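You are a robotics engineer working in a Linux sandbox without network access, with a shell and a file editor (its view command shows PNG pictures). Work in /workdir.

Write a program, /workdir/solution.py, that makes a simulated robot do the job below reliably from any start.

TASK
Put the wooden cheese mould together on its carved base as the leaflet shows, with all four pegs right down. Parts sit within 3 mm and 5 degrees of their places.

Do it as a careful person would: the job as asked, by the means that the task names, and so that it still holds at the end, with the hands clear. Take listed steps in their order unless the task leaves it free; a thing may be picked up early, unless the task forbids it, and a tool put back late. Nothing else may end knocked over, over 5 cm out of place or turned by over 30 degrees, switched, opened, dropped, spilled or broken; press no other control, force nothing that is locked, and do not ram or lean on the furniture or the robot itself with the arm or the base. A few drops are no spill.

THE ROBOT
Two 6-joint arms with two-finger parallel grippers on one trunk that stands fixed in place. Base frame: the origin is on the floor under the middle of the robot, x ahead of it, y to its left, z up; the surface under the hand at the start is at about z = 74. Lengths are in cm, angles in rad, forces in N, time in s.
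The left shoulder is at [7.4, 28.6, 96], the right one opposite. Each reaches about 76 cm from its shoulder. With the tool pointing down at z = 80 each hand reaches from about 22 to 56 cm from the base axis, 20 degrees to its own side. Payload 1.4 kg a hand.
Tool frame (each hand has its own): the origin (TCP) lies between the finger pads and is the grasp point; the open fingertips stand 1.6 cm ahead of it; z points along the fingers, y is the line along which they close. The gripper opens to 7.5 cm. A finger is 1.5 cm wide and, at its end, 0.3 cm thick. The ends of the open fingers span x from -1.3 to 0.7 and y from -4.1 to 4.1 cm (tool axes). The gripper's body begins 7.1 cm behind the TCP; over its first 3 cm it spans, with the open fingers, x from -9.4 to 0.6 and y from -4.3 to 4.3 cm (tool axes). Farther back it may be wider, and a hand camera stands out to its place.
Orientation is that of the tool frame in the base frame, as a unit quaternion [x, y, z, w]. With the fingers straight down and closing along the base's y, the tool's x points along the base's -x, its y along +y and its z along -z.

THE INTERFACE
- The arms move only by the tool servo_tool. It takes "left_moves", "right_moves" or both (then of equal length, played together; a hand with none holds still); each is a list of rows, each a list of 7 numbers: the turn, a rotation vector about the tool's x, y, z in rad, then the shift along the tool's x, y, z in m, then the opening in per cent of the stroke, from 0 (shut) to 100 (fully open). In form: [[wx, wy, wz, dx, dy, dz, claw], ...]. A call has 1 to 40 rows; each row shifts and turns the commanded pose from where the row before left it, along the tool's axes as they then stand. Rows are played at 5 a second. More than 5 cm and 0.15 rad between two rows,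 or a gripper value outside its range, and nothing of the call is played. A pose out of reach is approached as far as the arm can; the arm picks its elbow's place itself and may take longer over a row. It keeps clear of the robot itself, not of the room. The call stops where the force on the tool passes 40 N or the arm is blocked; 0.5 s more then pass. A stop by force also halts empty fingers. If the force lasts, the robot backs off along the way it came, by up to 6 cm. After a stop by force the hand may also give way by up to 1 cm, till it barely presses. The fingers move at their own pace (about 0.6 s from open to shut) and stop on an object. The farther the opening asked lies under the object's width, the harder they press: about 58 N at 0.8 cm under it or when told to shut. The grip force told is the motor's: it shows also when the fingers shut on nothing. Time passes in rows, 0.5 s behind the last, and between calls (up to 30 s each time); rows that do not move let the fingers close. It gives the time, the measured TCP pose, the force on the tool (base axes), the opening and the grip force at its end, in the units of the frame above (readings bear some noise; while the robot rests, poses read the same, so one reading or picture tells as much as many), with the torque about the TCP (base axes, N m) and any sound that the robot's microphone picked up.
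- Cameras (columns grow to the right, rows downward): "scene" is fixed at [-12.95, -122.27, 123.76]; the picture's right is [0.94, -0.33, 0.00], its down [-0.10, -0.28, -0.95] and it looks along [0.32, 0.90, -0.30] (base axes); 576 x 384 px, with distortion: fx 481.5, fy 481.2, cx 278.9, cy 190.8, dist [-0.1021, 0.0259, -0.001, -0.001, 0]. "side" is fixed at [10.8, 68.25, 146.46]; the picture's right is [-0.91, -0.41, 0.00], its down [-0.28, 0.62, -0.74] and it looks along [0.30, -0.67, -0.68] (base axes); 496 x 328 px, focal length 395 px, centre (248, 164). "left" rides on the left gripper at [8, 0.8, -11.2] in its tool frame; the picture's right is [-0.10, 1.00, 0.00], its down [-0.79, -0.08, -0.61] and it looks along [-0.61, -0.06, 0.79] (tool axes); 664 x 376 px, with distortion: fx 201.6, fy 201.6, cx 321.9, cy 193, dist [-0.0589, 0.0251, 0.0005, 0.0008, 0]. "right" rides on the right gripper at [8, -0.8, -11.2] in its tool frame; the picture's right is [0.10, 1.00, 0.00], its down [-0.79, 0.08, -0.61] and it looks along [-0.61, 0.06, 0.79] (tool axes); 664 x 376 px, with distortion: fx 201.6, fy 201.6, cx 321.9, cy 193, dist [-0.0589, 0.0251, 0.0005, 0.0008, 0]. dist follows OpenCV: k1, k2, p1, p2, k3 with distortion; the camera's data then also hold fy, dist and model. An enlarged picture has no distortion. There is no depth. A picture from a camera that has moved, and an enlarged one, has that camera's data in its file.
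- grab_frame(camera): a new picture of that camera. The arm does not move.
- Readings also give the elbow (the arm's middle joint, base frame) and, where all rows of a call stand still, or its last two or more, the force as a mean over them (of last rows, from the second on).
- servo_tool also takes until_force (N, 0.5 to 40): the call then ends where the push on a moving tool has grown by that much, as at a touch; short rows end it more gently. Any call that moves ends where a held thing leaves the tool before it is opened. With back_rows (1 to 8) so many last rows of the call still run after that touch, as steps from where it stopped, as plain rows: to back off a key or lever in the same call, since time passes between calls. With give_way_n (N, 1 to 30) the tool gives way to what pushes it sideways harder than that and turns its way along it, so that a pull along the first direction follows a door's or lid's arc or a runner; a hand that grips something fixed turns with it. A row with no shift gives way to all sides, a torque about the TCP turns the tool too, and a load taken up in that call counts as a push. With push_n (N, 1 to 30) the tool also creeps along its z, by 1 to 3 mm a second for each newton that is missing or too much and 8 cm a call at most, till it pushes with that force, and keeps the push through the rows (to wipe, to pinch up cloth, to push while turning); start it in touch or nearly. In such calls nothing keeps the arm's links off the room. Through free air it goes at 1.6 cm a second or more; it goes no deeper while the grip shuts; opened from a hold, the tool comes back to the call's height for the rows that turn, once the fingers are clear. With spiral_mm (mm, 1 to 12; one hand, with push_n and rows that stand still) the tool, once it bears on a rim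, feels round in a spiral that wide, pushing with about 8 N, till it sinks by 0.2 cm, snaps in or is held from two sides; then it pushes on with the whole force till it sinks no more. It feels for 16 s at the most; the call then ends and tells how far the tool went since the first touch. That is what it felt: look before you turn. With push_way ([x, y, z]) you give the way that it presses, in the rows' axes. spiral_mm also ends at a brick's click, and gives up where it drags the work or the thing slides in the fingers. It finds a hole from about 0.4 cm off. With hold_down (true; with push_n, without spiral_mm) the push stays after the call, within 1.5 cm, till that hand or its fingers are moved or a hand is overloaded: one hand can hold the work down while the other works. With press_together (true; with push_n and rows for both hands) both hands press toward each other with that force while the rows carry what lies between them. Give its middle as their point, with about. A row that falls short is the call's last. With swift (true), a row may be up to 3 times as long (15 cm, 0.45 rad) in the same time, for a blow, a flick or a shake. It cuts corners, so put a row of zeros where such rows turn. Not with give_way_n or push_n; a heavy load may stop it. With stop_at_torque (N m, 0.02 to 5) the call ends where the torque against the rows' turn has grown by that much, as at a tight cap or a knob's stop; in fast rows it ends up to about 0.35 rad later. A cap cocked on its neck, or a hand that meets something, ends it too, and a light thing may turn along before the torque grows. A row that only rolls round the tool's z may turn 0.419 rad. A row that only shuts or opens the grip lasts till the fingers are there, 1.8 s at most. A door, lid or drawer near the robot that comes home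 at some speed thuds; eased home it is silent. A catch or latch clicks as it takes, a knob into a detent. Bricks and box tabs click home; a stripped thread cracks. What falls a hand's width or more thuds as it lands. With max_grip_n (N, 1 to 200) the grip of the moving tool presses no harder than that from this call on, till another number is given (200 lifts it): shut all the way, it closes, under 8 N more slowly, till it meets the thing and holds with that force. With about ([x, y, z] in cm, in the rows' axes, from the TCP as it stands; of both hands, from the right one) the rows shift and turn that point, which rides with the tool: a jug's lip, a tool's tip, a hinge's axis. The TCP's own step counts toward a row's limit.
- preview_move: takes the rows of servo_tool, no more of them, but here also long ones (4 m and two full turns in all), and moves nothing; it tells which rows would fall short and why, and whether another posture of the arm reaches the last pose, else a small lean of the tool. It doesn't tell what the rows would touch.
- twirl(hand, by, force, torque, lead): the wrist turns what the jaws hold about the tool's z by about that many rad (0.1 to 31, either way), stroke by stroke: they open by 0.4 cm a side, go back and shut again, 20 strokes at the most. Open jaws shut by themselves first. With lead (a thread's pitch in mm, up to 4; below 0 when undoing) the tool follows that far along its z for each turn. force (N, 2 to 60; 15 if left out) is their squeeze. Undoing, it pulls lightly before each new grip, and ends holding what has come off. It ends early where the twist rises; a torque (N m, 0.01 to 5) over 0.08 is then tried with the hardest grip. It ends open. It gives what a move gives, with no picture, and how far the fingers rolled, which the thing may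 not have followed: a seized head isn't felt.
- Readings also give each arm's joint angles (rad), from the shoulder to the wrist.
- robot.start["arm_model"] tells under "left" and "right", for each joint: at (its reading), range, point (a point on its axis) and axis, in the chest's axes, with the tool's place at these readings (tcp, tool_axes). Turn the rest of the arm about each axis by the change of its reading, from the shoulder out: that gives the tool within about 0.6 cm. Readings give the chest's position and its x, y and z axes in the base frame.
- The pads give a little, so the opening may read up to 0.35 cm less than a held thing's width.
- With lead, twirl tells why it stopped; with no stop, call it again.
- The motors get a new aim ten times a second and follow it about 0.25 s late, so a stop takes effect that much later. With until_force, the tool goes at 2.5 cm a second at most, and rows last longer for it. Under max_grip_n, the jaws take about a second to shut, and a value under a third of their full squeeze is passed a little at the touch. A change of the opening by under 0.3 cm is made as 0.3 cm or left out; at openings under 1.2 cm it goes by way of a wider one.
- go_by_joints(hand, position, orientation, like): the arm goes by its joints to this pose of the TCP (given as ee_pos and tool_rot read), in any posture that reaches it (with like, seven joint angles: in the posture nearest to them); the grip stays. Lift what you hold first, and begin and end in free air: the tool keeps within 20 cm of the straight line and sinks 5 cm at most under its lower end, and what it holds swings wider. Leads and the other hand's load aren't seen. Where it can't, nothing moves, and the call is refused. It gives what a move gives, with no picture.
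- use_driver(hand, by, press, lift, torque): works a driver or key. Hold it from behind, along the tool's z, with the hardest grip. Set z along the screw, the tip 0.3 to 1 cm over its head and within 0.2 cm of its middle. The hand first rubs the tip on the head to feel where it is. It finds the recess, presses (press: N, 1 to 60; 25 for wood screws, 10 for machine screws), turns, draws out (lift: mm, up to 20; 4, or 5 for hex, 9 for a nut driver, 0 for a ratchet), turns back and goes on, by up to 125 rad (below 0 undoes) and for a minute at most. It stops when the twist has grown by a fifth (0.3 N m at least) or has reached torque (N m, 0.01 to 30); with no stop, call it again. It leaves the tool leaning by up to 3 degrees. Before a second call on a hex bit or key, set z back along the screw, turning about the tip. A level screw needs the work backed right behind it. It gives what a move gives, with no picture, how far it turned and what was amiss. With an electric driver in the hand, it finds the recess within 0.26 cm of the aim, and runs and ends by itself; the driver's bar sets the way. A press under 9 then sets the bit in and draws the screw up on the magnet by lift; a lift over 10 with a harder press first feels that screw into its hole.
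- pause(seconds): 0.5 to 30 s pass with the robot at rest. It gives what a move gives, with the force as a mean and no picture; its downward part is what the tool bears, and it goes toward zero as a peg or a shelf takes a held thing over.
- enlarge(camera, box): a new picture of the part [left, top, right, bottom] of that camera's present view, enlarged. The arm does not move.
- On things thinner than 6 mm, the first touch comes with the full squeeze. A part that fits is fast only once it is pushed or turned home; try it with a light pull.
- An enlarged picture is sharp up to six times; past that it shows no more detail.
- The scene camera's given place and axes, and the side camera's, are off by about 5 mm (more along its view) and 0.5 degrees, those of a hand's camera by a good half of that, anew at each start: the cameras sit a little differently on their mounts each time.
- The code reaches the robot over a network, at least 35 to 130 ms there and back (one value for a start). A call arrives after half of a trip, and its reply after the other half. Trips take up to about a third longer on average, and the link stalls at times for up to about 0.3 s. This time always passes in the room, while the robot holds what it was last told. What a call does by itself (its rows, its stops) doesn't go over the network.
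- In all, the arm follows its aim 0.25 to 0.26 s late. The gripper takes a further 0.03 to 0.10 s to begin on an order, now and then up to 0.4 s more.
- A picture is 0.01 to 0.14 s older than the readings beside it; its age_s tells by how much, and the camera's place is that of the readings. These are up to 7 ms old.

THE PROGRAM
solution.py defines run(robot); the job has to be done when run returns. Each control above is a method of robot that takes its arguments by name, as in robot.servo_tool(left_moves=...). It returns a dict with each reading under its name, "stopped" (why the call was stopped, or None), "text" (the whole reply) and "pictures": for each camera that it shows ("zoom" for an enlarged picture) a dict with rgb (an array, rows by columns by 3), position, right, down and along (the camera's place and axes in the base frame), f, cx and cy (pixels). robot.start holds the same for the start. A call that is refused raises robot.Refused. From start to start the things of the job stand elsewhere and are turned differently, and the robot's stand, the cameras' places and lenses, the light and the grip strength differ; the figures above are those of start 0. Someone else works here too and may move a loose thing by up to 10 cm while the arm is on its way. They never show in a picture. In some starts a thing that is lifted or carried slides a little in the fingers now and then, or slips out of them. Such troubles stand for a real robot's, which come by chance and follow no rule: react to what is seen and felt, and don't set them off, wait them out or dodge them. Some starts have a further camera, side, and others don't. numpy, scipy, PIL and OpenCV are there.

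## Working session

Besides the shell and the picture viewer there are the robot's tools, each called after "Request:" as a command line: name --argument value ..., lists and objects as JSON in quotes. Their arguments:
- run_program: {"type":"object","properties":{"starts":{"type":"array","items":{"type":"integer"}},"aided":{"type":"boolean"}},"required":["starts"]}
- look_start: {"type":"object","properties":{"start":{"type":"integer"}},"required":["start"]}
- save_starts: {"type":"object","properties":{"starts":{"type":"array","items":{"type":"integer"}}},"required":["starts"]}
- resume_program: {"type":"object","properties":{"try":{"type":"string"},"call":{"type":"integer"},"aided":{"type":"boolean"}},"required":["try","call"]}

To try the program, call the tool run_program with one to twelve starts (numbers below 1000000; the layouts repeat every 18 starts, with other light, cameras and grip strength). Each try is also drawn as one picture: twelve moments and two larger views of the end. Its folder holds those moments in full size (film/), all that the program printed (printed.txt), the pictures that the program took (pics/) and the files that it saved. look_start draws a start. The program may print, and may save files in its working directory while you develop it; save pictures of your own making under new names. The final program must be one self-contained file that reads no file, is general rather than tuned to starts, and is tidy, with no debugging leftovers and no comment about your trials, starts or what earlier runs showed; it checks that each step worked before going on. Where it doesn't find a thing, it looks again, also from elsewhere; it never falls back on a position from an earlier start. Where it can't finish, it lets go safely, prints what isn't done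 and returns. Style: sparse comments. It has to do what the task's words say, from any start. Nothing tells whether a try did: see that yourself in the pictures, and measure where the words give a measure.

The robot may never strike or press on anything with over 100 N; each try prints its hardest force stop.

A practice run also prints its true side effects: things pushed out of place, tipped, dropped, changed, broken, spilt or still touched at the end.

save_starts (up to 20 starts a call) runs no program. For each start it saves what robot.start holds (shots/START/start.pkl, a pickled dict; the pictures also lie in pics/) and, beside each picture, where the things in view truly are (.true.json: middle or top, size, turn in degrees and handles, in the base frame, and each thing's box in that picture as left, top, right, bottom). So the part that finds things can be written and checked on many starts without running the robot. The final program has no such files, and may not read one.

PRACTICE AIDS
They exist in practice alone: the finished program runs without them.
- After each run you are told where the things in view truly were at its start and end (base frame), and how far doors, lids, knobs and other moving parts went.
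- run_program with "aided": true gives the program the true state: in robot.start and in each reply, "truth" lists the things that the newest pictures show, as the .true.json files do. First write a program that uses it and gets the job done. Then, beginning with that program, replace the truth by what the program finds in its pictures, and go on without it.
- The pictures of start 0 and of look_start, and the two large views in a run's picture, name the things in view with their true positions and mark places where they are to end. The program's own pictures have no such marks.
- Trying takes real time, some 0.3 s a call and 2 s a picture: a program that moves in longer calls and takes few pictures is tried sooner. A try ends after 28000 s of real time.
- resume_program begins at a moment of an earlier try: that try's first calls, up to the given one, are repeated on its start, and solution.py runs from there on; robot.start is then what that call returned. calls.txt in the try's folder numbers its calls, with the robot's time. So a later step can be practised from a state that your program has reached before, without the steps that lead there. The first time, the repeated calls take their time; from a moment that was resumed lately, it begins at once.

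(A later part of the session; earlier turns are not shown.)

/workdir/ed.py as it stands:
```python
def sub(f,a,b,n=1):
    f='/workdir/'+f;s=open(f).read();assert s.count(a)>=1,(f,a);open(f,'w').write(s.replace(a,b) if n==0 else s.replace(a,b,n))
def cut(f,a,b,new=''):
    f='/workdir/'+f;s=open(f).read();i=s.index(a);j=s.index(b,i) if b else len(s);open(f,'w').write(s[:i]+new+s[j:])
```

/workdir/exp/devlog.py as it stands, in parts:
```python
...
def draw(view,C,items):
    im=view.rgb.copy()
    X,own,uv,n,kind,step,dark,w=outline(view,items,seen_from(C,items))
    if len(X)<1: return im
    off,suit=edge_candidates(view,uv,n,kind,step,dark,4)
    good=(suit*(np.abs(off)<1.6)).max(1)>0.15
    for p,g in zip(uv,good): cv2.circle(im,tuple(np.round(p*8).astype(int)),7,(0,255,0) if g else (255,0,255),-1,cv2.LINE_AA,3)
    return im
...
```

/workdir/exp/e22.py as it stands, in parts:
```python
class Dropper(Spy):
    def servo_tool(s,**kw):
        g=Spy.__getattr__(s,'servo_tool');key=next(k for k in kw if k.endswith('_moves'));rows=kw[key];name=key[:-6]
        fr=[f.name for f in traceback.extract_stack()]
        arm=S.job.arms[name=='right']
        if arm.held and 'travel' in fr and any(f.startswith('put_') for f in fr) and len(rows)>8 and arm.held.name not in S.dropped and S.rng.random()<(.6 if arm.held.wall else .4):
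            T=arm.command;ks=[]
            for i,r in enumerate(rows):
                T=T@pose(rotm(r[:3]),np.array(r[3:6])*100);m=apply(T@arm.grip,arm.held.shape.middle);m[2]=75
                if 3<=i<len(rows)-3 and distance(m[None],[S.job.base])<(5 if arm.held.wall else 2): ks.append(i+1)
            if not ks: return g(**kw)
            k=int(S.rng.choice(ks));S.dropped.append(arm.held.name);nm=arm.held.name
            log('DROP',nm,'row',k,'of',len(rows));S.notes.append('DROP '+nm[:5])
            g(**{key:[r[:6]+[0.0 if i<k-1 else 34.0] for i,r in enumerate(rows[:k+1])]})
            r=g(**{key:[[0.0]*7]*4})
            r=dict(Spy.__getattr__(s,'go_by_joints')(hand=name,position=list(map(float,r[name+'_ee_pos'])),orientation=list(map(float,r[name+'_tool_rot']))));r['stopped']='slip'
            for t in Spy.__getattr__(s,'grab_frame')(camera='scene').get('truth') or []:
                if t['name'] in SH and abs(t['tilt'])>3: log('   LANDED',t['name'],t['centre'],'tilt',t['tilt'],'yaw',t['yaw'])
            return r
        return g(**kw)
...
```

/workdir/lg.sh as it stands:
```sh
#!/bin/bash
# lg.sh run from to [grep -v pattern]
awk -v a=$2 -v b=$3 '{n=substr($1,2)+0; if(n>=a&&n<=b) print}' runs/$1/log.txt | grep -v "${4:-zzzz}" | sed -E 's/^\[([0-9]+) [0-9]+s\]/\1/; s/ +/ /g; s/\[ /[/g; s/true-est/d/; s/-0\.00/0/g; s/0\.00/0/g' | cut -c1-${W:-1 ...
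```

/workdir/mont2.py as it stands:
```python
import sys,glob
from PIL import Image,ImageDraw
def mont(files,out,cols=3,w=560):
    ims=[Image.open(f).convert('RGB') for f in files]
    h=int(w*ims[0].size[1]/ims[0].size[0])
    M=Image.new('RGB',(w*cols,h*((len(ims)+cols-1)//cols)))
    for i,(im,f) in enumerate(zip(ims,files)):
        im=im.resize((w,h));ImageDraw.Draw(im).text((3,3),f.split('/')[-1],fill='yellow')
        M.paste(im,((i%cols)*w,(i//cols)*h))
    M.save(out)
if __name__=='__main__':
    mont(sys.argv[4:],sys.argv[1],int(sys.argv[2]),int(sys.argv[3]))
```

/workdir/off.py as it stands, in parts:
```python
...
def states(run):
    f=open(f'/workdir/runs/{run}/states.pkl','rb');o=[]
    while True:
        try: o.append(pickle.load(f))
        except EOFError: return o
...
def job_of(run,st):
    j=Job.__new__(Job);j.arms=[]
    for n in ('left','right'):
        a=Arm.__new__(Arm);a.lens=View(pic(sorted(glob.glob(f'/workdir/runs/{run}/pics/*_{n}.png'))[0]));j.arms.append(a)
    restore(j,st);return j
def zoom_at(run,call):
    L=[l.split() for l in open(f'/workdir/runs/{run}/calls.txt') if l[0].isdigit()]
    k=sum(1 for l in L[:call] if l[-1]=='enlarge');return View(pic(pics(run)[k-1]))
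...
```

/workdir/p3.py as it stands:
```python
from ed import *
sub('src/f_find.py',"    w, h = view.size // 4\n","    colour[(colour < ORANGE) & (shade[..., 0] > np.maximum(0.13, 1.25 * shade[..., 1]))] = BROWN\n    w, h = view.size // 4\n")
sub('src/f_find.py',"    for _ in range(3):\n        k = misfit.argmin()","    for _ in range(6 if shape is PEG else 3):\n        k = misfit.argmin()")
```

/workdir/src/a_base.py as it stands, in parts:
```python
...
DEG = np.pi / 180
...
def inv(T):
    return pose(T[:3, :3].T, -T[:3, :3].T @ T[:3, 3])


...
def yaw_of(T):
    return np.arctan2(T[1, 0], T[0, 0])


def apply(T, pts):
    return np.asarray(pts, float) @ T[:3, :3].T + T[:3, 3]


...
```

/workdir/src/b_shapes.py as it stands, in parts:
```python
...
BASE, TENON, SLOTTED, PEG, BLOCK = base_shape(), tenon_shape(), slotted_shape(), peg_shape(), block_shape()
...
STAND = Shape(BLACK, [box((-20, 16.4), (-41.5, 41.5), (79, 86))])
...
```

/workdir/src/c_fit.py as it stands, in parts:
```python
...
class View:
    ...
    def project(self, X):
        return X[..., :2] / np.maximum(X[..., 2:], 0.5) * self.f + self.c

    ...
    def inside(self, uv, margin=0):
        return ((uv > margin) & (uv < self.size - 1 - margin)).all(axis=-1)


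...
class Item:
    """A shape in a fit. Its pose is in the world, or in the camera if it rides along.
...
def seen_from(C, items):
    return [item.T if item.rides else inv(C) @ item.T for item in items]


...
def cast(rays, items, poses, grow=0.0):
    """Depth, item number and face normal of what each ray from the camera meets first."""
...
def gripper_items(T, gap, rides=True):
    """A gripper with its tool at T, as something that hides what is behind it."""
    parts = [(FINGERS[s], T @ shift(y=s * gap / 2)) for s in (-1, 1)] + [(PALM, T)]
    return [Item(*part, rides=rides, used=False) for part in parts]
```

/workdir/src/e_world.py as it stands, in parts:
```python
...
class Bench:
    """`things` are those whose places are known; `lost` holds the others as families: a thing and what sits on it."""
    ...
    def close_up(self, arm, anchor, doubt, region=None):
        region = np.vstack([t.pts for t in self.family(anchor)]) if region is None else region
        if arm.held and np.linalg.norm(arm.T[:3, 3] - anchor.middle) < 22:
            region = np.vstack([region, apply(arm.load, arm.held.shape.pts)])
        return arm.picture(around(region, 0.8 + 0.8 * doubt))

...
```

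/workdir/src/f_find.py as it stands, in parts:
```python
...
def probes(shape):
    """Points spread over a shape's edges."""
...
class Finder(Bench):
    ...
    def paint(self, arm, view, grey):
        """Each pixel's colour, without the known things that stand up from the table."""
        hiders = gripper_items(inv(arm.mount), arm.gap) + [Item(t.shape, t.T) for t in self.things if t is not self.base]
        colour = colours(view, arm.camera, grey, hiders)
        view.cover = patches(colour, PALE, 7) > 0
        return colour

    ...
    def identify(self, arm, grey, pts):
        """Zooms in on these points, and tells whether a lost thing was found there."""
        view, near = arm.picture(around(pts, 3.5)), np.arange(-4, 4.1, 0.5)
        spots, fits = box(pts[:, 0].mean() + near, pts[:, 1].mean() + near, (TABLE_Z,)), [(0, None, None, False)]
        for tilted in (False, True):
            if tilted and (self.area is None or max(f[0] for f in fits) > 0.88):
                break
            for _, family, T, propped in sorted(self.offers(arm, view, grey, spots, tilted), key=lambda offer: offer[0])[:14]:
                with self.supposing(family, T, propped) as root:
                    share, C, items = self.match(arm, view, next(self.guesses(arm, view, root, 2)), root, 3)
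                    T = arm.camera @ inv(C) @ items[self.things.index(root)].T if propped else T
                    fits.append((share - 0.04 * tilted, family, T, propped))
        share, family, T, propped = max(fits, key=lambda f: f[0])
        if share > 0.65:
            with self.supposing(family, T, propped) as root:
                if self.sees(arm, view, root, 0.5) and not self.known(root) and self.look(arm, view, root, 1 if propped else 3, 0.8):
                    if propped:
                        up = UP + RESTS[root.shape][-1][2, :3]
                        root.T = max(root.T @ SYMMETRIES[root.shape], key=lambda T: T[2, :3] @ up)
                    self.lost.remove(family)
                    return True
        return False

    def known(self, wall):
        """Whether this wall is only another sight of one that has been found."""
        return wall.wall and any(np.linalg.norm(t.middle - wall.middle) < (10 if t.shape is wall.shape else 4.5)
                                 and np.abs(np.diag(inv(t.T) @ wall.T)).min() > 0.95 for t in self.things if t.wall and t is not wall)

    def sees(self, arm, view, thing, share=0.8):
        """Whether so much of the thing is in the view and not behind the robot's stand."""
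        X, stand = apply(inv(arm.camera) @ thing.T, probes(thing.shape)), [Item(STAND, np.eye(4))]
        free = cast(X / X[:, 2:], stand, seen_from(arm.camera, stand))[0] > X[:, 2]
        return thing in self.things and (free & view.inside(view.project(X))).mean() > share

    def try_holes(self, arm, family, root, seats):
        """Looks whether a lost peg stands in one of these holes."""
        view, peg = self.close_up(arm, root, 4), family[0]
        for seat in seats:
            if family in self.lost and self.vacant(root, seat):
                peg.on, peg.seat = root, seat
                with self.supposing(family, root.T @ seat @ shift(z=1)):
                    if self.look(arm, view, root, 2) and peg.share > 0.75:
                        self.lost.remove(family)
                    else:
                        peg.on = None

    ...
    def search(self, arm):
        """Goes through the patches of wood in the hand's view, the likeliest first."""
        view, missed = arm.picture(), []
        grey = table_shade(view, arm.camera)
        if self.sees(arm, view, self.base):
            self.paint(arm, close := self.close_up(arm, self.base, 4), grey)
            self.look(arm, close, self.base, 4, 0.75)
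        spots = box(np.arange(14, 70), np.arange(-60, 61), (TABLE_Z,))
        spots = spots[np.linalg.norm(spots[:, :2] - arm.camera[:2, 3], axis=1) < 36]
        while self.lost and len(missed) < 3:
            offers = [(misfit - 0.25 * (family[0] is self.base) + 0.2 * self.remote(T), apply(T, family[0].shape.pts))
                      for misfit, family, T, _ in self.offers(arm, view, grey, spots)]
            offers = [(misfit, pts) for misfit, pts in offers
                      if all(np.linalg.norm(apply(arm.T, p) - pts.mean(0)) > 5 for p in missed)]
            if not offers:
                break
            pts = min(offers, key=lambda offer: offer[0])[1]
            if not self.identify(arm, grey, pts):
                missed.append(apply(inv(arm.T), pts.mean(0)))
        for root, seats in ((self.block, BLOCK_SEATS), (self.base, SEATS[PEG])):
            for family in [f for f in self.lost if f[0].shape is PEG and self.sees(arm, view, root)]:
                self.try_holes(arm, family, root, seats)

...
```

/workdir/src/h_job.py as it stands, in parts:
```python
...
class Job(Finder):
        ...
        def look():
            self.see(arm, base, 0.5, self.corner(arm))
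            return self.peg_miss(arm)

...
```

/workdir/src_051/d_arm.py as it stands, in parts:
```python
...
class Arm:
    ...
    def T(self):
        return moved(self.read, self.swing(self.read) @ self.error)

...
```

```bash
cd /workdir && W=150 ./lg.sh 052_start184 363 470 '   [a-z]* *[a-z]* [0-9n]' | grep -v "^[0-9]* peg\|^[0-9]* tenon\|^[0-9]* slott" | head -90; cat > /tmp/v.py <<'EOF'
import sys;sys.path.insert(0,'/workdir')
from off import *
import glob
run='052_start184'
print(sorted(glob.glob(f'runs/{run}/film/*'))[-3:])
EOF
python3 /tmp/v.py
```

```text
363 LANDED mould peg [40.3, -10.5, 75.6] tilt 82 yaw -30.0
363 TROUBLE a peg slipped out of the right hand
363 >> back_off
364 >> back_off
366 >> survey
370 >> search
371 identify [46.00 0 75.60]
372 identify [42.35 -5.51 74.82]
373 try peg block 0.86 [40.35 -1.51 74.00 0 0 76.96]
373 look left peg block 0.87 [40.86 -5.05 73.61] err [-0.05] [1.83 -3.86] f 1061 
373 identify [54.00 -4.00 75.43]
374 try base 0.93 [52.00 -3.00 74.00 0 0 75.22]
374 look left base 0.93 [53.49 -3.73 79.43] err [0.08] [1.98 -4.06] f 577 
374 identify [55.52 7.85 74.82]
375 identify [62.15 5.52 76.82]
377 look left peg block 0.87 [40.86 -5.04 73.52] err [0.13] [2.04 -3.80] f 621 
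378 look left base 0.90 [53.48 -3.73 79.38] err [0.12] [2.02 -4.03] f 509 
378 look left base 0.88 [53.49 -3.70 79.34] err [0.17] [2.11 -4.02] f 509 
378 look left base 0.89 [53.48 -3.71 79.37] err [0.13] [2.05 -4.04] f 509 
378 look left base 0.89 [53.48 -3.71 79.37] err [0.13] [2.06 -4.04] f 509 
382 >> search
384 look right base 0.93 [52.17 -5.10 75.78] err [0.48] [1.62 -2.03] f 438 
384 identify [42.51 -14.65 74.82]
385 identify [50.51 -16.65 74.82]
386 try peg propped 0.64 [49.92 -16.45 74.29 0 84.00 166.89]
386 identify [46.30 7.81 74.82]
388 look right peg block 0.81 [39.54 -5.63 69.73] err [0] [1.70 -2.49] f 534 
389 look right base 0.91 [52.17 -5.10 75.81] err [0.56] [1.57 -1.93] f 413 
389 look right base 0.92 [52.16 -5.12 75.83] err [0.58] [1.54 -1.89] f 413 
389 look right base 0.90 [52.11 -5.08 75.78] err [0.61] [1.61 -1.78] f 413 
389 look right base 0.91 [52.13 -5.15 75.82] err [0.66] [1.46 -1.78] f 413 
393 >> search
395 look left base 0.92 [53.56 -2.87 79.81] err [0.09] [1.56 -4.02] f 648 
395 identify [16.88 39.05 74.82]
397 look left peg block 0.87 [40.92 -4.04 73.54] err [0.03] [1.75 -3.93] f 822 
398 look left base 0.92 [53.62 -2.90 79.88] err [0.30] [1.65 -3.90] f 679 
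398 look left base 0.92 [53.61 -2.95 79.99] err [0.24] [1.52 -3.93] f 679 
398 look left base 0.86 [53.60 -2.91 79.94] err [0.24] [1.58 -3.93] f 679 
398 look left base 0.86 [53.58 -2.87 79.84] err [0.19] [1.61 -3.96] f 679 
402 >> search
404 look right base 0.86 [52.22 -5.35 75.88] err [-0.02] [1.80 -2.66] f 620 
404 identify [54.49 -18.35 74.82]
406 look right peg block 0.87 [39.52 -5.83 69.99] err [-0.17] [2.07 -2.58] f 761 
407 look right base 0.87 [52.23 -5.34 75.86] err [-0.01] [1.82 -2.65] f 591 
407 look right base 0.82 [52.24 -5.33 75.87] err [-0.08] [1.82 -2.74] f 591 
407 look right base 0.83 [52.24 -5.36 75.90] err [-0.04] [1.77 -2.69] f 591 
407 look right base 0.86 [52.24 -5.33 75.86] err [-0.05] [1.82 -2.71] f 591 
411 >> search
413 look left base 0.86 [53.91 -3.58 79.17] err [0.68] [1.11 -4.05] f 675 
413 identify [50.30 10.81 74.82]
415 look left peg block 0.83 [41.52 -5.12 72.63] err [0.85] [1.07 -4.41] f 919 
416 look left base 0.85 [53.94 -3.53 79.85] err [0.36] [0.74 -3.95] f 675 
416 look left base 0.85 [54.07 -3.92 79.47] err [0.75] [0.75 -4.08] f 675 
416 look left base 0.84 [54.24 -4.02 78.85] err [1.11] [1.11 -4.58] f 675 
416 look left base 0.84 [54.01 -3.66 79.63] err [0.55] [0.82 -4.09] f 675 
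420 >> search
422 look right base 0.92 [51.99 -4.92 75.82] err [0.30] [2.41 -2.31] f 650 
422 identify [50.51 -16.65 74.82]
423 try peg propped 0.70 [55.38 -18.48 75.20 0 75.00 174.39]
423 look right peg 0.72 [54.98 -18.54 168.30] err [0.30] [2.41 -2.31] f 1564 FAILED 
423 identify [12.51 -16.65 74.82]
424 identify [24.63 -31.39 74.82]
426 look right peg block 0.15 [41.52 -5.12 72.63] err [0.30] [2.41 -2.31] f 709 FAILED 
427 look right base 0.90 [52.01 -4.96 75.88] err [0.26] [2.38 -2.41] f 652 
427 look right base 0.90 [52.04 -4.96 75.91] err [0.26] [2.38 -2.48] f 652 
427 look right base 0.78 [51.96 -4.96 75.81] err [0.22] [2.43 -2.32] f 652 
427 look right base 0.91 [52.00 -4.96 75.85] err [0.25] [2.40 -2.40] f 652 
431 >> search
433 look left base 0.92 [52.72 -2.83 79.49] err [-0.06] [1.71 -3.60] f 493 
433 identify [58.57 7.54 76.82]
434 identify [50.52 9.85 74.82]
435 identify [43.28 2.65 74.82]
437 look left peg block 0.87 [40.04 -4.06 73.64] err [-0.09] [1.65 -3.18] f 643 
438 look left base 0.89 [52.69 -2.79 79.45] err [-0.03] [1.72 -3.49] f 514 
438 look left base 0.88 [52.70 -2.78 79.42] err [-0.04] [1.75 -3.50] f 514 
438 look left base 0.90 [52.70 -2.78 79.43] err [-0.03] [1.74 -3.48] f 514 
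438 look left base 0.89 [52.69 -2.79 79.45] err [-0.03] [1.72 -3.50] f 514 
442 >> search
444 look right base 0.93 [52.21 -5.24 75.68] err [-0.19] [1.81 -2.18] f 465 
444 identify [56.43 5.46 74.82]
445 identify [45.89 6.24 74.82]
446 identify [38.88 -11.95 74.82]
448 look right peg block 0.88 [39.53 -5.78 69.83] err [-0.25] [1.94 -2.07] f 537 
449 look right base 0.93 [52.22 -5.22 75.66] err [-0.19] [1.83 -2.25] f 443 
449 look right base 0.90 [52.21 -5.23 75.69] err [-0.16] [1.86 -2.20] f 443 
449 look right base 0.88 [52.22 -5.27 75.72] err [-0.18] [1.75 -2.17] f 443 
449 look right base 0.91 [52.24 -5.21 75.66] err [-0.21] [1.83 -2.32] f 443 
453 >> search
454 identify [25.37 48.39 74.82]
455 identify [55.52 59.85 74.82]
['runs/052_start184/film/09_1515s.png', 'runs/052_start184/film/10_1864s.png', 'runs/052_start184/film/11_2131s.png']
```

```bash
cd /workdir && cat > /tmp/v.py <<'EOF'
import sys;sys.path.insert(0,'/workdir')
from off import *
run=sys.argv[1];cs=list(map(int,sys.argv[2:]))
ims=[cv2.resize(zoom_at(run,c).rgb,(440,290)) for c in cs]
for im,c in zip(ims,cs): cv2.putText(im,str(c),(5,20),0,.6,(255,255,0),2)
ims+=[ims[0]*0]*(-len(ims)%3)
cv2.imwrite('/tmp/m.jpg',np.vstack([np.hstack(ims[i:i+3]) for i in range(0,len(ims),3)])[...,::-1])
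EOF
python3 /tmp/v.py 052_start184 373 385 386 388 423 447
```

```text
(no output)
```

View /tmp/m.jpg

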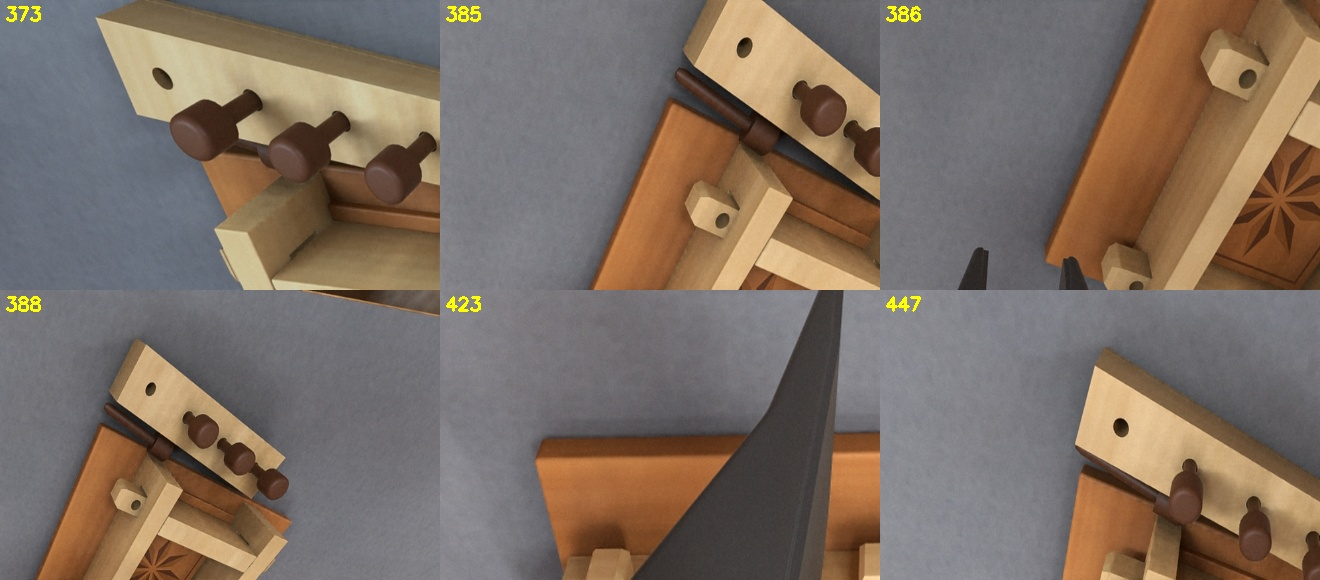

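```bash
cd /workdir && grep -E "look [a-z]+ peg [01]" runs/052_start184/log.txt | sed -E 's/ +/ /g' | cut -c1-130 | head -30; python3 mont2.py /tmp/m.jpg 3 440 $(grep -E "look [a-z]+ peg [01]" runs/052_start184/log.txt | grep -v FAILED | head -6 | sed -E 's/^\[([0-9]+).*/runs\/052_start184\/fit\1.jpg/')
```

```text
[423 780s] look right peg 0.72 [ 54.98 -18.54 168.30] err [0.30] [ 2.41 -2.31] f 1564 FAILED 
[436 798s] look left peg 0.61 [ 45.16 8.06 -103.51] err [-0.06] [ 1.71 -3.60] f 1101 FAILED 
[466 843s] look right peg 0.74 [ 49.09 -16.10 -13.28] err [0.61] [ 2.08 -2.49] f 728 FAILED 
[486 878s] look right peg 0.63 [ 41.09 -7.07 -110.37] err [0.16] [ 1.80 -2.01] f 559 FAILED 
[508 914s] look right peg 0.74 [ 47.06 8.77 -106.71] err [0.07] [ 2.41 -2.28] f 1192 FAILED 
[571 1017s] look right peg 0.74 [ 54.87 -18.33 168.66] err [0.17] [ 2.53 -2.36] f 1564 FAILED 
[612 1081s] look right peg 0.86 [ 39.85 -14.78 -9.02] err [0.65] [ 2.02 -2.67] f 789 
[619 1096s] look right peg 0.30 [ 39.85 -14.78 -9.02] err [-0.18] [ 1.65 -1.56] f 454 FAILED 
[620 1096s] look right peg 0.33 [ 39.85 -14.78 -9.02] err [-0.18] [ 1.65 -1.56] f 341 FAILED 
[681 1196s] look right peg 0.81 [ 55.97 -20.17 -28.60] err [-0.03] [ 2.71 -2.41] f 1529 
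[764 1328s] look right peg 0.22 [ 55.97 -20.17 -28.60] err [-0.16] [ 1.68 -1.73] f 615 FAILED 
[765 1328s] look right peg 0.31 [ 55.97 -20.17 -28.60] err [-0.16] [ 1.68 -1.73] f 449 FAILED 
[825 1428s] look right peg 0.73 [ 43.85 -15.96 -52.66] err [0.06] [ 2.56 -2.35] f 1576 FAILED 
[866 1491s] look right peg 0.80 [ 47.51 -18.38 -22.90] err [0.71] [ 1.98 -2.60] f 910 
[875 1516s] look left peg 0.06 [ 47.51 -18.38 -22.90] err [-0.01] [ 1.92 -3.51] f 631 FAILED 
[876 1516s] look left peg 0.21 [ 47.51 -18.38 -22.90] err [-0.01] [ 1.92 -3.51] f 438 FAILED 
[934 1611s] look right peg 0.79 [ 56.43 -19.77 8.72] err [0.05] [ 2.63 -2.33] f 1560 FAILED 
[974 1672s] look right peg 0.68 [ 41.95 -5.58 -108.21] err [0.49] [ 2.15 -2.70] f 611 FAILED 
[975 1672s] look right peg 0.83 [ 48.11 -16.79 151.29] err [0.49] [ 2.15 -2.70] f 899 
[981 1689s] look right peg 0.22 [ 48.11 -16.79 151.29] err [-0.18] [ 1.82 -1.70] f 631 FAILED 
[982 1689s] look right peg 0.28 [ 48.11 -16.79 151.29] err [-0.18] [ 1.82 -1.70] f 441 FAILED 
[1055 1809s] look left peg 0.54 [ 45.94 10.06 -13.20] err [-0.06] [ 1.84 -3.54] f 987 FAILED 
[1084 1854s] look right peg 0.74 [ 40.32 -13.81 -7.73] err [0.68] [ 1.96 -2.52] f 766 FAILED 
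[1085 1854s] look right peg 0.71 [ 48.97 -16.05 159.45] err [0.68] [ 1.96 -2.52] f 900 FAILED 
[1096 1869s] look left peg 0.80 [55.75 7.59 -1.36] err [0.23] [ 1.86 -3.54] f 659 
[1176 2008s] look left peg 0.79 [44.73 8.15 81.17] err [-0.06] [ 1.83 -3.48] f 1236 FAILED 
[1204 2051s] look right peg 0.60 [ 42.32 -6.73 -112.09] err [0.58] [ 2.07 -2.53] f 717 FAILED 
```

View /tmp/m.jpg

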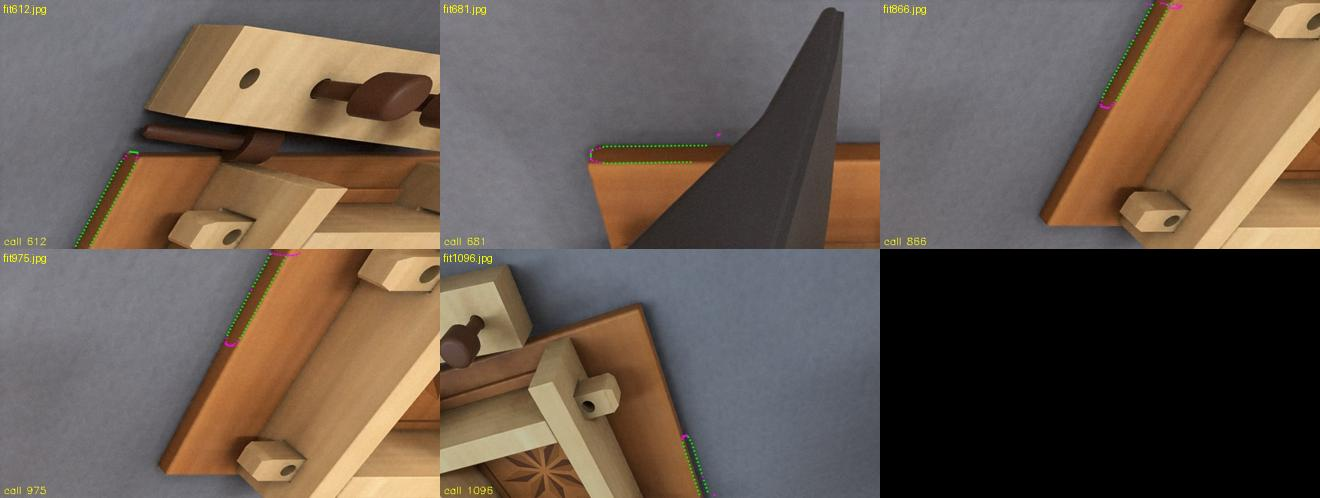

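```bash
cd /workdir && for d in runs/0[3-5]*; do f=$d/printed.txt; [ -f $f ] || continue; if grep -q "slipped" $f; then if ! grep -q DROP $f $d/log.txt 2>/dev/null; then echo "$(basename $d): $(grep -o 'a [a-z ]* slipped' $f | sed 's/ slipped//; s/^a //' | tr '\n' ',') $(tail -1 $f | cut -c1-70)"; fi; fi; done; ls runs | grep -c "^04[3-9]"
```

```text
032_start15: slotted wall, p11.54 p11.93 p12.46 p14.50 s27.27 s33.13 t0.09 t0.22
034_start15: tenon wall, p11.84 p12.12 p12.84 p14.92 s27.01 s39.79 t21.90 t30.13
039_start38: slotted wall, [] ['mend tenon', 'mend peg'] 560 p0.07 p0.12 p0.16 p0.17 s0.09 s0.09 
039_start41: slotted wall,peg, ['not found: slotted wall', '4 x peg not put in'] ['mend tenon'] 772 p
043_start40: tenon wall, [] ['mend slott'] 603 p0.14 p0.15 p0.18 p0.18 s0.03 s0.20 t0.05 t0.20
043_start48: tenon wall, ['stopped in row 30 (right hand): the force on the tool passed its lim
043_start55: tenon wall, ['the tenon wall is not where it was', '1 x tenon wall not put in', '2
044_start48: tenon wall, [] 250 p10.84 p11.18 p9.72 p9.80 s16.63 s21.02 t0.11 t0.14
045_start55: slotted wall, [] 255 p6.46 p7.29 p7.75 p9.27 s0.14 s28.69 t0.10 t0.11
047_start51: slotted wall,slotted wall, [] ['mend slott', 'mend slott', 'mend slott', 'mend slott'] 674 p0.05 
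047_start59: tenon wall, [] [] 561 p0.12 p0.13 p0.14 p0.19 s0.10 s0.10 t0.02 t0.10
050_start175: tenon wall, [] 434 p10.36 p10.59 p12.68 p9.68 s15.10 s17.50 t23.92 t39.83
051_start184: tenon wall, ['not found: base, tenon wall', '2 x tenon wall not put in', '2 x slot
33
```

```bash
cd /workdir && cat > /tmp/p4.py <<'EOF'
import sys;sys.path.insert(0,'/workdir')
from ed import *
cut('src/f_find.py','    def sees(','    def try_holes','''    def sees(self, arm, view, thing, share=0.8):
        """Whether so much of the thing is in the view and not behind the robot's stand. A peg's head has to show:
        its shaft looks like any dark edge."""
        X, hiders = apply(inv(arm.camera) @ thing.T, probes(thing.shape)), [Item(STAND, np.eye(4))]
        if thing.shape is PEG:
            hiders, share = hiders + gripper_items(inv(arm.mount), arm.gap), 0.85
        free = cast(X / X[:, 2:], hiders, seen_from(arm.camera, hiders))[0] > X[:, 2]
        return thing in self.things and (free & view.inside(view.project(X))).mean() > share

''')
sub('src/f_find.py','''                    fits.append((share - 0.04 * tilted, family, T, propped))
''','''                    if self.sees(arm, view, root, 0.5):
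                        fits.append((share - 0.04 * tilted, family, T, propped))
''')
sub('src/f_find.py','''if self.sees(arm, view, root, 0.5) and not self.known(root) and''','''if not self.known(root) and''')
EOF
python3 /tmp/p4.py; sed -n '/def identify/,/def known/p' src/f_find.py
cat > /tmp/id2.py <<'EOF'
import sys,time;sys.path.insert(0,'/workdir')
from off import *
run=sys.argv[1];cs=list(map(int,sys.argv[2:]))
_m=Bench.match;ims=[]
def m(self,arm,view,C,anchor,*a):
    r=_m(self,arm,view,C,anchor,*a)
    print('   try',anchor.name,anchor.propped,'%.2f'%r[0],anchor.middle,anchor.T[2,:3],'%.0f'%(yaw_of(anchor.T)/DEG)) if len(cs)==1 else 0
    global best
    if r[0]>best[0]: best=(r[0],draw(view,r[1],r[2]))
    return r
Bench.match=m
for tag,st in states(run):
    if tag[0]=='identify' and st['calls']+1 in cs:
        j=job_of(run,st);arm=j.arms[tag[1]=='right'];v=zoom_at(run,st['calls']+1);arm.picture=lambda pts=None:v
        best=(0,v.rgb);t0=time.time();r=j.identify(arm,tag[2],tag[3])
        print(st['calls']+1,tag[3].mean(0),r,'%.2f'%best[0],'%.1fs'%(time.time()-t0),*((j.things[-1].name,j.things[-1].propped,'%.2f'%j.things[-1].share,j.things[-1].middle,j.things[-1].T[2,:3]) if r else ()))
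        ims.append(cv2.resize(best[1],(440,290)))
ims+=[ims[0]*0]*(-len(ims)%3)
cv2.imwrite('/tmp/m.jpg',np.vstack([np.hstack(ims[i:i+3]) for i in range(0,len(ims),3)])[...,::-1])
EOF
python3 /tmp/id2.py 052_start184 385; python3 /tmp/id2.py 052_start184 612 681 866 975 1096 447
```

```text
    def identify(self, arm, grey, pts):
        """Zooms in on these points, and tells whether a lost thing was found there."""
        view, near = arm.picture(around(pts, 3.5)), np.arange(-4, 4.1, 0.5)
        spots, fits = box(pts[:, 0].mean() + near, pts[:, 1].mean() + near, (TABLE_Z,)), [(0, None, None, False)]
        for tilted in (False, True):
            if tilted and (self.area is None or max(f[0] for f in fits) > 0.88):
                break
            for _, family, T, propped in sorted(self.offers(arm, view, grey, spots, tilted), key=lambda offer: offer[0])[:14]:
                with self.supposing(family, T, propped) as root:
                    share, C, items = self.match(arm, view, next(self.guesses(arm, view, root, 2)), root, 3)
                    T = arm.camera @ inv(C) @ items[self.things.index(root)].T if propped else T
                    if self.sees(arm, view, root, 0.5):
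                        fits.append((share - 0.04 * tilted, family, T, propped))
        share, family, T, propped = max(fits, key=lambda f: f[0])
        if share > 0.65:
            with self.supposing(family, T, propped) as root:
                if not self.known(root) and self.look(arm, view, root, 1 if propped else 3, 0.8):
                    if propped:
                        up = UP + RESTS[root.shape][-1][2, :3]
                        root.T = max(root.T @ SYMMETRIES[root.shape], key=lambda T: T[2, :3] @ up)
                    self.lost.remove(family)
                    return True
        return False

    def known(self, wall):
   try peg True 0.36 [ 42.53 -14.66  74.66] [-0.99  0.00  0.10] 167
   try peg True 0.29 [ 40.51 -15.15  78.37] [-0.50  0.00 -0.87] -58
   try peg True 0.33 [ 41.51 -15.15  77.40] [-0.87  0.00 -0.50] -28
   try peg True 0.36 [ 42.01 -14.65  75.84] [-1.00  0.00 -0.00] 146
   try peg True 0.21 [ 42.01 -15.15  76.67] [-0.97  0.00 -0.26] -21
   try peg True 0.29 [ 41.01 -15.15  77.98] [-0.71  0.00 -0.71] -43
   try peg True 0.26 [ 42.01 -15.15  76.92] [-0.87  0.00  0.50] 174
   try peg True 0.27 [ 41.51 -15.15  77.62] [-0.71 -0.00  0.71] 174
   try peg True 0.21 [ 39.51 -14.65  78.13] [-0.50 -0.00  0.87] -171
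   try peg True 0.25 [ 42.01 -14.65  76.10] [-0.97  0.00  0.26] 167
   try peg True 0.22 [ 46.51 -16.65  78.13] [-0.50 -0.00  0.87] -43
385 [ 42.51 -14.65  74.82] False 0.36 1.1s
447 [ 38.88 -11.95  74.82] False 0.56 1.0s
612 [ 40.46 -11.43  74.82] False 0.85 1.1s
681 [ 52.47 -17.96  74.82] True 0.81 1.1s peg True 0.88 [ 53.00 -18.62  76.76] [-0.96  0.00 -0.29]
866 [ 50.48 -16.84  74.82] True 0.80 1.4s peg True 0.86 [ 44.49 -16.86  77.88] [-0.97 -0.02 -0.26]
975 [ 50.49 -16.79  74.82] False 0.82 1.5s
1096 [53.49  7.64 74.82] False 0.80 1.1s
```

```bash
cd /workdir && cat > /tmp/p5.py <<'EOF'
import sys;sys.path.insert(0,'/workdir')
from ed import *
sub('src/f_find.py','''                    T = arm.camera @ inv(C) @ items[self.things.index(root)].T if propped else T
                    if self.sees(arm, view, root, 0.5):
                        fits.append((share - 0.04 * tilted, family, T, propped))
''','''                    if propped:
                        root.T = arm.camera @ inv(C) @ items[self.things.index(root)].T
                    if self.sees(arm, view, root, 0.5):
                        fits.append((share - 0.04 * tilted, family, root.T, propped))
''')
sub('src/f_find.py','''        if self.sees(arm, view, self.base):
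            self.paint(arm, close := self.close_up(arm, self.base, 4), grey)
            self.look(arm, close, self.base, 4, 0.75)
''','''        for root in (self.block, self.base):
            if self.sees(arm, view, root):
                self.paint(arm, close := self.close_up(arm, root, 4), grey)
                self.look(arm, close, root, 4, 0.75)
''')
sub('exp/e22.py','else .4)','else .15)')
EOF
python3 /tmp/p5.py;python3 /tmp/id2.py 052_start184 612 681 866 975 1096 447; ./mk.sh exp/devlog.py exp/e22.py
```

```text
447 [ 38.88 -11.95  74.82] False 0.56 1.1s
612 [ 40.46 -11.43  74.82] False 0.85 1.1s
681 [ 52.47 -17.96  74.82] False 0.80 1.1s
866 [ 50.48 -16.84  74.82] False 0.80 1.5s
975 [ 50.49 -16.79  74.82] False 0.82 1.5s
1096 [53.49  7.64 74.82] False 0.80 1.2s
```

Request:
run_program --starts '[183,190,191,192,193,194,195,196]' --aided true

```text
start 183: the program ran to its end; ended at 1026 s after 626 calls; force stops 0; side effects: none; picture: runs/053_start183/film.png
truly, at the start (base frame, cm): carved mould base middle [44.2, -3.0, 75.0], turned 127.0 degrees; tenon wall middle [19.0, 22.0, 77.0], turned -92.0 degrees; slotted wall middle [26.9, 25.9, 77.0], turned 29.0 degrees; tenon wall middle [24.4, -29.3, 77.0], turned -89.0 degrees; slotted wall middle [42.1, -29.3, 77.0], turned 70.0 degrees; mould peg middle [22.8, -3.6, 78.0], turned -92.0 degrees; mould peg middle [22.7, -7.6, 78.0], turned -92.0 degrees; mould peg middle [22.6, -11.6, 78.0], turned -92.0 degrees; mould peg middle [22.5, -15.6, 78.0], turned -92.0 degrees; peg block middle [22.6, -9.6, 75.6], turned -92.0 degrees; leaflet middle [72.4, -15.8, 87.3], turned -93.0 degrees
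truly, at the end (base frame, cm): carved mould base middle [44.2, -3.0, 75.0], turned 127.0 degrees; tenon wall middle [48.9, 0.5, 78.4], turned -53.0 degrees; slotted wall middle [40.8, 1.7, 78.4], turned 127.0 degrees; tenon wall middle [39.6, -6.5, 78.4], turned 126.0 degrees; slotted wall middle [47.7, -7.7, 78.4], turned 126.0 degrees; mould peg middle [53.2, -5.3, 79.8], turned -159.0 degrees; mould peg middle [43.8, -12.2, 79.8], turned 81.0 degrees; mould peg middle [44.6, 6.2, 79.8], turned -128.0 degrees; mould peg middle [35.3, -0.7, 79.8], turned -114.0 degrees; peg block middle [22.6, -9.7, 75.6], turned -92.0 degrees
Starting over from what is there: a tenon wall slipped out of the left hand
Starting over from what is there: a slotted wall slipped out of the right hand
[] ['DROP tenon', 'prop', 'mend tenon', 'DROP slott', 'prop'] 623 p0.11 p0.14 p0.14 p0.14 s0.07 s0.11 t0.05 t0.05

start 190: the program ran to its end; ended at 1653 s after 968 calls; force stops 0; side effects: none; picture: runs/053_start190/film.png
truly, at the start (base frame, cm): carved mould base middle [58.5, -2.3, 75.0], turned -111.0 degrees; tenon wall middle [41.7, 24.9, 77.0], turned -100.0 degrees; slotted wall middle [49.1, 35.7, 77.0], turned 162.0 degrees; tenon wall middle [42.7, -26.8, 77.0], turned 47.0 degrees; slotted wall middle [59.5, -29.0, 77.0], turned 29.0 degrees; mould peg middle [34.7, 9.6, 78.0], turned -86.0 degrees; mould peg middle [34.9, 5.6, 78.0], turned -86.0 degrees; mould peg middle [35.2, 1.6, 78.0], turned -86.0 degrees; mould peg middle [35.5, -2.4, 78.0], turned -86.0 degrees; peg block middle [35.1, 3.6, 75.6], turned -86.0 degrees
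truly, at the end (base frame, cm): carved mould base middle [50.6, -5.1, 75.0], turned -109.0 degrees; tenon wall middle [45.1, -3.2, 78.4], turned 71.0 degrees; slotted wall middle [52.5, 0.4, 78.4], turned 71.0 degrees; tenon wall middle [56.1, -7.0, 78.4], turned 71.0 degrees; slotted wall middle [48.6, -10.7, 78.4], turned 71.0 degrees; mould peg middle [58.4, -0.2, 79.7], turned -35.0 degrees; mould peg middle [53.7, -13.8, 79.8], turned -19.0 degrees; mould peg middle [47.5, 3.6, 79.8], turned -50.0 degrees; mould peg middle [38.2, -25.5, 74.7], turned 6.0 degrees
Starting over from what is there: the base is not where it was
Starting over from what is there: a peg slipped out of the right hand
Starting over from what is there: the right hand does not get round the peg
Starting over from what is there: the right hand does not get round the peg
Starting over from what is there: the left hand does not get round the peg
Starting over from what is there: the right hand does not get round the peg
Starting over from what is there: the left hand does not get round the peg
Starting over from what is there: the right hand does not get round the peg
Starting over from what is there: a peg is out of reach
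Starting over from what is there: a peg is out of reach
Starting over from what is there: the left hand does not get round the peg
Starting over from what is there: the peg has shifted in the right hand
['the peg has shifted in the right hand', '1 x peg not put in'] ['mend tenon', 'mend slott', 'DROP peg', 'prop', 'mend slott', 'mend slott', 'prop', 'prop', 'prop', 'prop', 'prop'] 965 p0.05 p0.12 p0.12 p16.90 s0.02 s0.16 t0.01 t0.01

start 191: the program ran to its end; ended at 1458 s after 784 calls; force stops 0; side effects: none; picture: runs/053_start191/film.png
truly, at the start (base frame, cm): carved mould base middle [38.9, 9.6, 75.0], turned 169.0 degrees; tenon wall middle [25.4, 34.3, 77.0], turned 153.0 degrees; slotted wall middle [44.0, 35.3, 77.0], turned -125.0 degrees; tenon wall middle [21.1, -18.8, 77.0], turned 96.0 degrees; slotted wall middle [29.6, -15.9, 77.0], turned 170.0 degrees; mould peg middle [20.1, 15.6, 78.0], turned -88.0 degrees; mould peg middle [20.3, 11.6, 78.0], turned -88.0 degrees; mould peg middle [20.5, 7.6, 78.0], turned -88.0 degrees; mould peg middle [20.6, 3.6, 78.0], turned -88.0 degrees; peg block middle [20.4, 9.6, 75.6], turned -88.0 degrees; leaflet middle [67.1, 23.4, 87.3], turned -96.0 degrees
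truly, at the end (base frame, cm): carved mould base middle [38.9, 9.6, 75.0], turned 169.0 degrees; tenon wall middle [37.7, 3.9, 78.4], turned 169.0 degrees; slotted wall middle [44.6, 8.3, 78.4], turned -12.0 degrees; tenon wall middle [40.0, 15.2, 78.4], turned -11.0 degrees; slotted wall middle [33.2, 10.6, 78.4], turned 169.0 degrees; mould peg middle [44.8, 2.5, 79.8], turned 125.0 degrees; mould peg middle [47.1, 13.8, 79.8], turned 155.0 degrees; mould peg middle [30.7, 5.3, 79.8], turned -117.0 degrees; mould peg middle [33.0, 16.6, 79.7], turned -101.0 degrees; peg block middle [20.4, 9.6, 75.6], turned -88.0 degrees
Starting over from what is there: a tenon wall slipped out of the right hand
Starting over from what is there: a slotted wall slipped out of the left hand
Starting over from what is there: a peg slipped out of the left hand
[] ['DROP tenon', 'prop', 'prop', 'prop', 'DROP peg', 'prop', 'mend slott'] 781 p0.10 p0.11 p0.12 p0.17 s0.11 s0.19 t0.09 t0.11

start 192: the program ran to its end; ended at 902 s after 548 calls; force stops 0; side effects: none; picture: runs/053_start192/film.png
truly, at the start (base frame, cm): carved mould base middle [49.8, 0.0, 75.0], turned -86.0 degrees; tenon wall middle [41.7, 16.1, 77.0], turned -174.0 degrees; slotted wall middle [47.7, 26.7, 77.0], turned 56.0 degrees; tenon wall middle [44.3, -35.6, 77.0], turned -116.0 degrees; slotted wall middle [59.1, -19.7, 77.0], turned 55.0 degrees; mould peg middle [33.9, 8.5, 78.0], turned -87.0 degrees; mould peg middle [34.1, 4.5, 78.0], turned -87.0 degrees; mould peg middle [34.3, 0.5, 78.0], turned -87.0 degrees; mould peg middle [34.5, -3.5, 78.0], turned -87.0 degrees; peg block middle [34.2, 2.5, 75.6], turned -87.0 degrees; leaflet middle [72.6, 11.4,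 87.3], turned -89.0 degrees
truly, at the end (base frame, cm): carved mould base middle [49.5, 0.0, 75.0], turned -86.0 degrees; tenon wall middle [55.3, 0.5, 78.4], turned -86.0 degrees; slotted wall middle [49.0, 5.9, 78.4], turned 94.0 degrees; tenon wall middle [43.7, -0.4, 78.4], turned -86.0 degrees; slotted wall middle [49.9, -5.8, 78.4], turned 95.0 degrees; mould peg middle [55.8, -6.6, 79.8], turned -40.0 degrees; mould peg middle [44.2, -7.6, 79.8], turned 78.0 degrees; mould peg middle [43.2, 6.7, 79.8], turned -86.0 degrees; mould peg middle [54.7, 7.7, 79.8], turned -26.0 degrees
Starting over from what is there: a tenon wall slipped out of the left hand
Starting over from what is there: a slotted wall slipped out of the right hand
[] ['DROP tenon', 'DROP slott', 'mend slott'] 545 p0.10 p0.13 p0.18 p0.20 s0.01 s0.15 t0.01 t0.09

start 193: the program ran to its end; ended at 1292 s after 708 calls; force stops 0; side effects: none; picture: runs/053_start193/film.png
truly, at the start (base frame, cm): carved mould base middle [41.8, -1.0, 75.0], turned -79.0 degrees; tenon wall middle [19.6, 13.8, 77.0], turned 90.0 degrees; slotted wall middle [37.9, 21.8, 77.0], turned 132.0 degrees; tenon wall middle [31.9, -41.8, 77.0], turned -111.0 degrees; slotted wall middle [38.6, -21.1, 77.0], turned 70.0 degrees; mould peg middle [25.2, 13.5, 78.0], turned -91.0 degrees; mould peg middle [25.1, 9.5, 78.0], turned -91.0 degrees; mould peg middle [25.1, 5.5, 78.0], turned -91.0 degrees; mould peg middle [25.0, 1.5, 78.0], turned -91.0 degrees; peg block middle [25.1, 7.5, 75.6], turned -91.0 degrees; leaflet middle [69.4, 4.7, 87.3], turned -97.0 degrees
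truly, at the end (base frame, cm): carved mould base middle [41.6, -1.0, 75.0], turned -79.0 degrees; tenon wall middle [35.9, -2.1, 78.4], turned -79.0 degrees; slotted wall middle [40.4, 4.8, 78.4], turned 102.0 degrees; tenon wall middle [47.2, 0.2, 78.4], turned -79.0 degrees; slotted wall middle [42.7, -6.7, 78.4], turned 101.0 degrees; mould peg middle [48.6, -6.8, 79.8], turned -77.0 degrees; mould peg middle [37.2, -9.1, 79.8], turned 41.0 degrees; mould peg middle [45.9, 7.2, 79.8], turned -49.0 degrees; mould peg middle [34.5, 4.9, 79.8], turned -79.0 degrees; peg block middle [25.3, 7.3, 75.6], turned -91.0 degrees
Starting over from what is there: a tenon wall slipped out of the left hand
Starting over from what is there: a slotted wall slipped out of the left hand
Starting over from what is there: the left hand missed the slotted wall
Starting over from what is there: a slotted wall slipped out of the right hand
[] ['DROP tenon', 'prop', 'DROP slott', 'prop'] 705 p0.11 p0.12 p0.14 p0.21 s0.01 s0.14 t0.02 t0.14

start 194: the program ran to its end; ended at 1627 s after 954 calls; force stops 0; side effects: none; picture: runs/053_start194/film.png
truly, at the start (base frame, cm): carved mould base middle [44.1, -2.2, 75.0], turned 32.0 degrees; tenon wall middle [23.9, 32.3, 77.0], turned 103.0 degrees; slotted wall middle [43.0, 33.0, 77.0], turned 135.0 degrees; tenon wall middle [30.0, -36.8, 77.0], turned 135.0 degrees; slotted wall middle [41.4, -22.8, 77.0], turned 67.0 degrees; mould peg middle [25.8, 8.4, 78.0], turned -91.0 degrees; mould peg middle [25.7, 4.4, 78.0], turned -91.0 degrees; mould peg middle [25.7, 0.4, 78.0], turned -91.0 degrees; mould peg middle [25.6, -3.6, 78.0], turned -91.0 degrees; peg block middle [25.7, 2.4, 75.6],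 turned -91.0 degrees; leaflet middle [71.3, 0.4, 87.3], turned -93.0 degrees
truly, at the end (base frame, cm): carved mould base middle [44.1, -2.3, 75.0], turned 33.0 degrees; tenon wall middle [40.9, 2.6, 78.4], turned -147.0 degrees; slotted wall middle [49.0, 0.8, 78.4], turned -147.0 degrees; tenon wall middle [47.3, -7.2, 78.4], turned -148.0 degrees; slotted wall middle [39.1, -5.5, 78.4], turned -147.0 degrees; mould peg middle [53.3, -3.3, 79.8], turned -58.0 degrees; mould peg middle [45.5, -0.6, 76.7], turned -110.0 degrees; mould peg middle [47.0, 6.4, 79.8], turned -133.0 degrees; mould peg middle [25.7, -3.9, 78.0], turned -92.0 degrees
Starting over from what is there: a tenon wall slipped out of the right hand
Starting over from what is there: a slotted wall slipped out of the left hand
Starting over from what is there: the slotted wall is not where it was
Starting over from what is there: a peg slipped out of the right hand
Starting over from what is there: the peg is not where it was
Starting over from what is there: not found: peg
Starting over from what is there: the peg is not where it was
Starting over from what is there: not found: peg
['not found: peg', '2 x peg not put in'] ['DROP tenon', 'prop', 'DROP slott', 'mend slott', 'DROP peg', 'prop', 'prop'] 951 p0.11 p0.15 p7.85 p9.69 s0.07 s0.14 t0.04 t0.04

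start 195: the program ran to its end; ended at 635 s after 321 calls; force stops 0; side effects: none; picture: runs/053_start195/film.png
truly, at the start (base frame, cm): carved mould base middle [47.6, 10.9, 75.0], turned -53.0 degrees; tenon wall middle [31.5, 36.2, 77.0], turned 139.0 degrees; slotted wall middle [43.7, 42.5, 77.0], turned -162.0 degrees; tenon wall middle [48.0, -12.7, 77.0], turned -142.0 degrees; slotted wall middle [35.0, -30.1, 77.0], turned 88.0 degrees; mould peg middle [26.7, 14.5, 78.0], turned -83.0 degrees; mould peg middle [27.2, 10.5, 78.0], turned -83.0 degrees; mould peg middle [27.7, 6.6, 78.0], turned -83.0 degrees; mould peg middle [28.2, 2.6, 78.0], turned -83.0 degrees; peg block middle [27.4, 8.6, 75.6], turned -83.0 degrees
truly, at the end (base frame, cm): carved mould base middle [47.5, 10.9, 75.0], turned -53.0 degrees; tenon wall middle [44.9, 10.6, 79.0], turned 124.0 degrees; slotted wall middle [43.7, 42.5, 77.0], turned -162.0 degrees; tenon wall middle [52.1, 14.4, 78.4], turned 127.0 degrees; slotted wall middle [35.0, -30.1, 77.0], turned 88.0 degrees; mould peg middle [26.7, 14.5, 78.0], turned -83.0 degrees; mould peg middle [27.2, 10.5, 78.0], turned -83.0 degrees; mould peg middle [27.7, 6.6, 78.0], turned -83.0 degrees; mould peg middle [28.2, 2.6, 78.0], turned -83.0 degrees; peg block middle [27.4, 8.6, 75.6], turned -83.0 degrees
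Starting over from what is there: a tenon wall slipped out of the left hand
Starting over from what is there: not found: tenon wall
Starting over from what is there: not found: tenon wall
['not found: tenon wall', '1 x tenon wall not put in', '2 x slotted wall not put in', '4 x peg not put in'] ['DROP tenon'] 318 p11.75 p12.02 p12.76 p14.85 s27.01 s39.75 t0.05 t3.85

start 196: the program ran to its end; ended at 1043 s after 598 calls; force stops 0; side effects: none; picture: runs/053_start196/film.png
truly, at the start (base frame, cm): carved mould base middle [42.4, 6.2, 75.0], turned -52.0 degrees; tenon wall middle [30.3, 30.5, 77.0], turned -167.0 degrees; slotted wall middle [49.8, 26.2, 77.0], turned 72.0 degrees; tenon wall middle [22.4, -9.4, 77.0], turned 82.0 degrees; slotted wall middle [37.4, -23.3, 77.0], turned 126.0 degrees; mould peg middle [22.5, 17.3, 78.0], turned -99.0 degrees; mould peg middle [21.8, 13.3, 78.0], turned -99.0 degrees; mould peg middle [21.2, 9.4, 78.0], turned -99.0 degrees; mould peg middle [20.6, 5.4, 78.0], turned -99.0 degrees; peg block middle [21.5, 11.4, 75.6], turned -99.0 degrees; leaflet middle [69.7, -2.5, 87.3], turned -90.0 degrees
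truly, at the end (base frame, cm): carved mould base middle [42.3, 6.0, 75.0], turned -52.0 degrees; tenon wall middle [37.8, 2.4, 78.4], turned 128.0 degrees; slotted wall middle [38.7, 10.6, 78.4], turned 128.0 degrees; tenon wall middle [46.9, 9.6, 78.4], turned 129.0 degrees; slotted wall middle [46.0, 1.4, 78.4], turned 129.0 degrees; mould peg middle [51.4, 4.0, 79.8], turned -156.0 degrees; mould peg middle [42.4, 15.3, 79.7], turned -141.0 degrees; mould peg middle [42.2, -3.2, 79.8], turned 24.0 degrees; mould peg middle [33.4, 8.0, 79.8], turned -141.0 degrees; peg block middle [21.6, 11.4, 75.6], turned -99.0 degrees
Starting over from what is there: a tenon wall slipped out of the right hand
Starting over from what is there: a slotted wall slipped out of the left hand
[] ['DROP tenon', 'prop', 'DROP slott', 'mend slott'] 595 p0.07 p0.13 p0.16 p0.18 s0.04 s0.13 t0.02 t0.09
```

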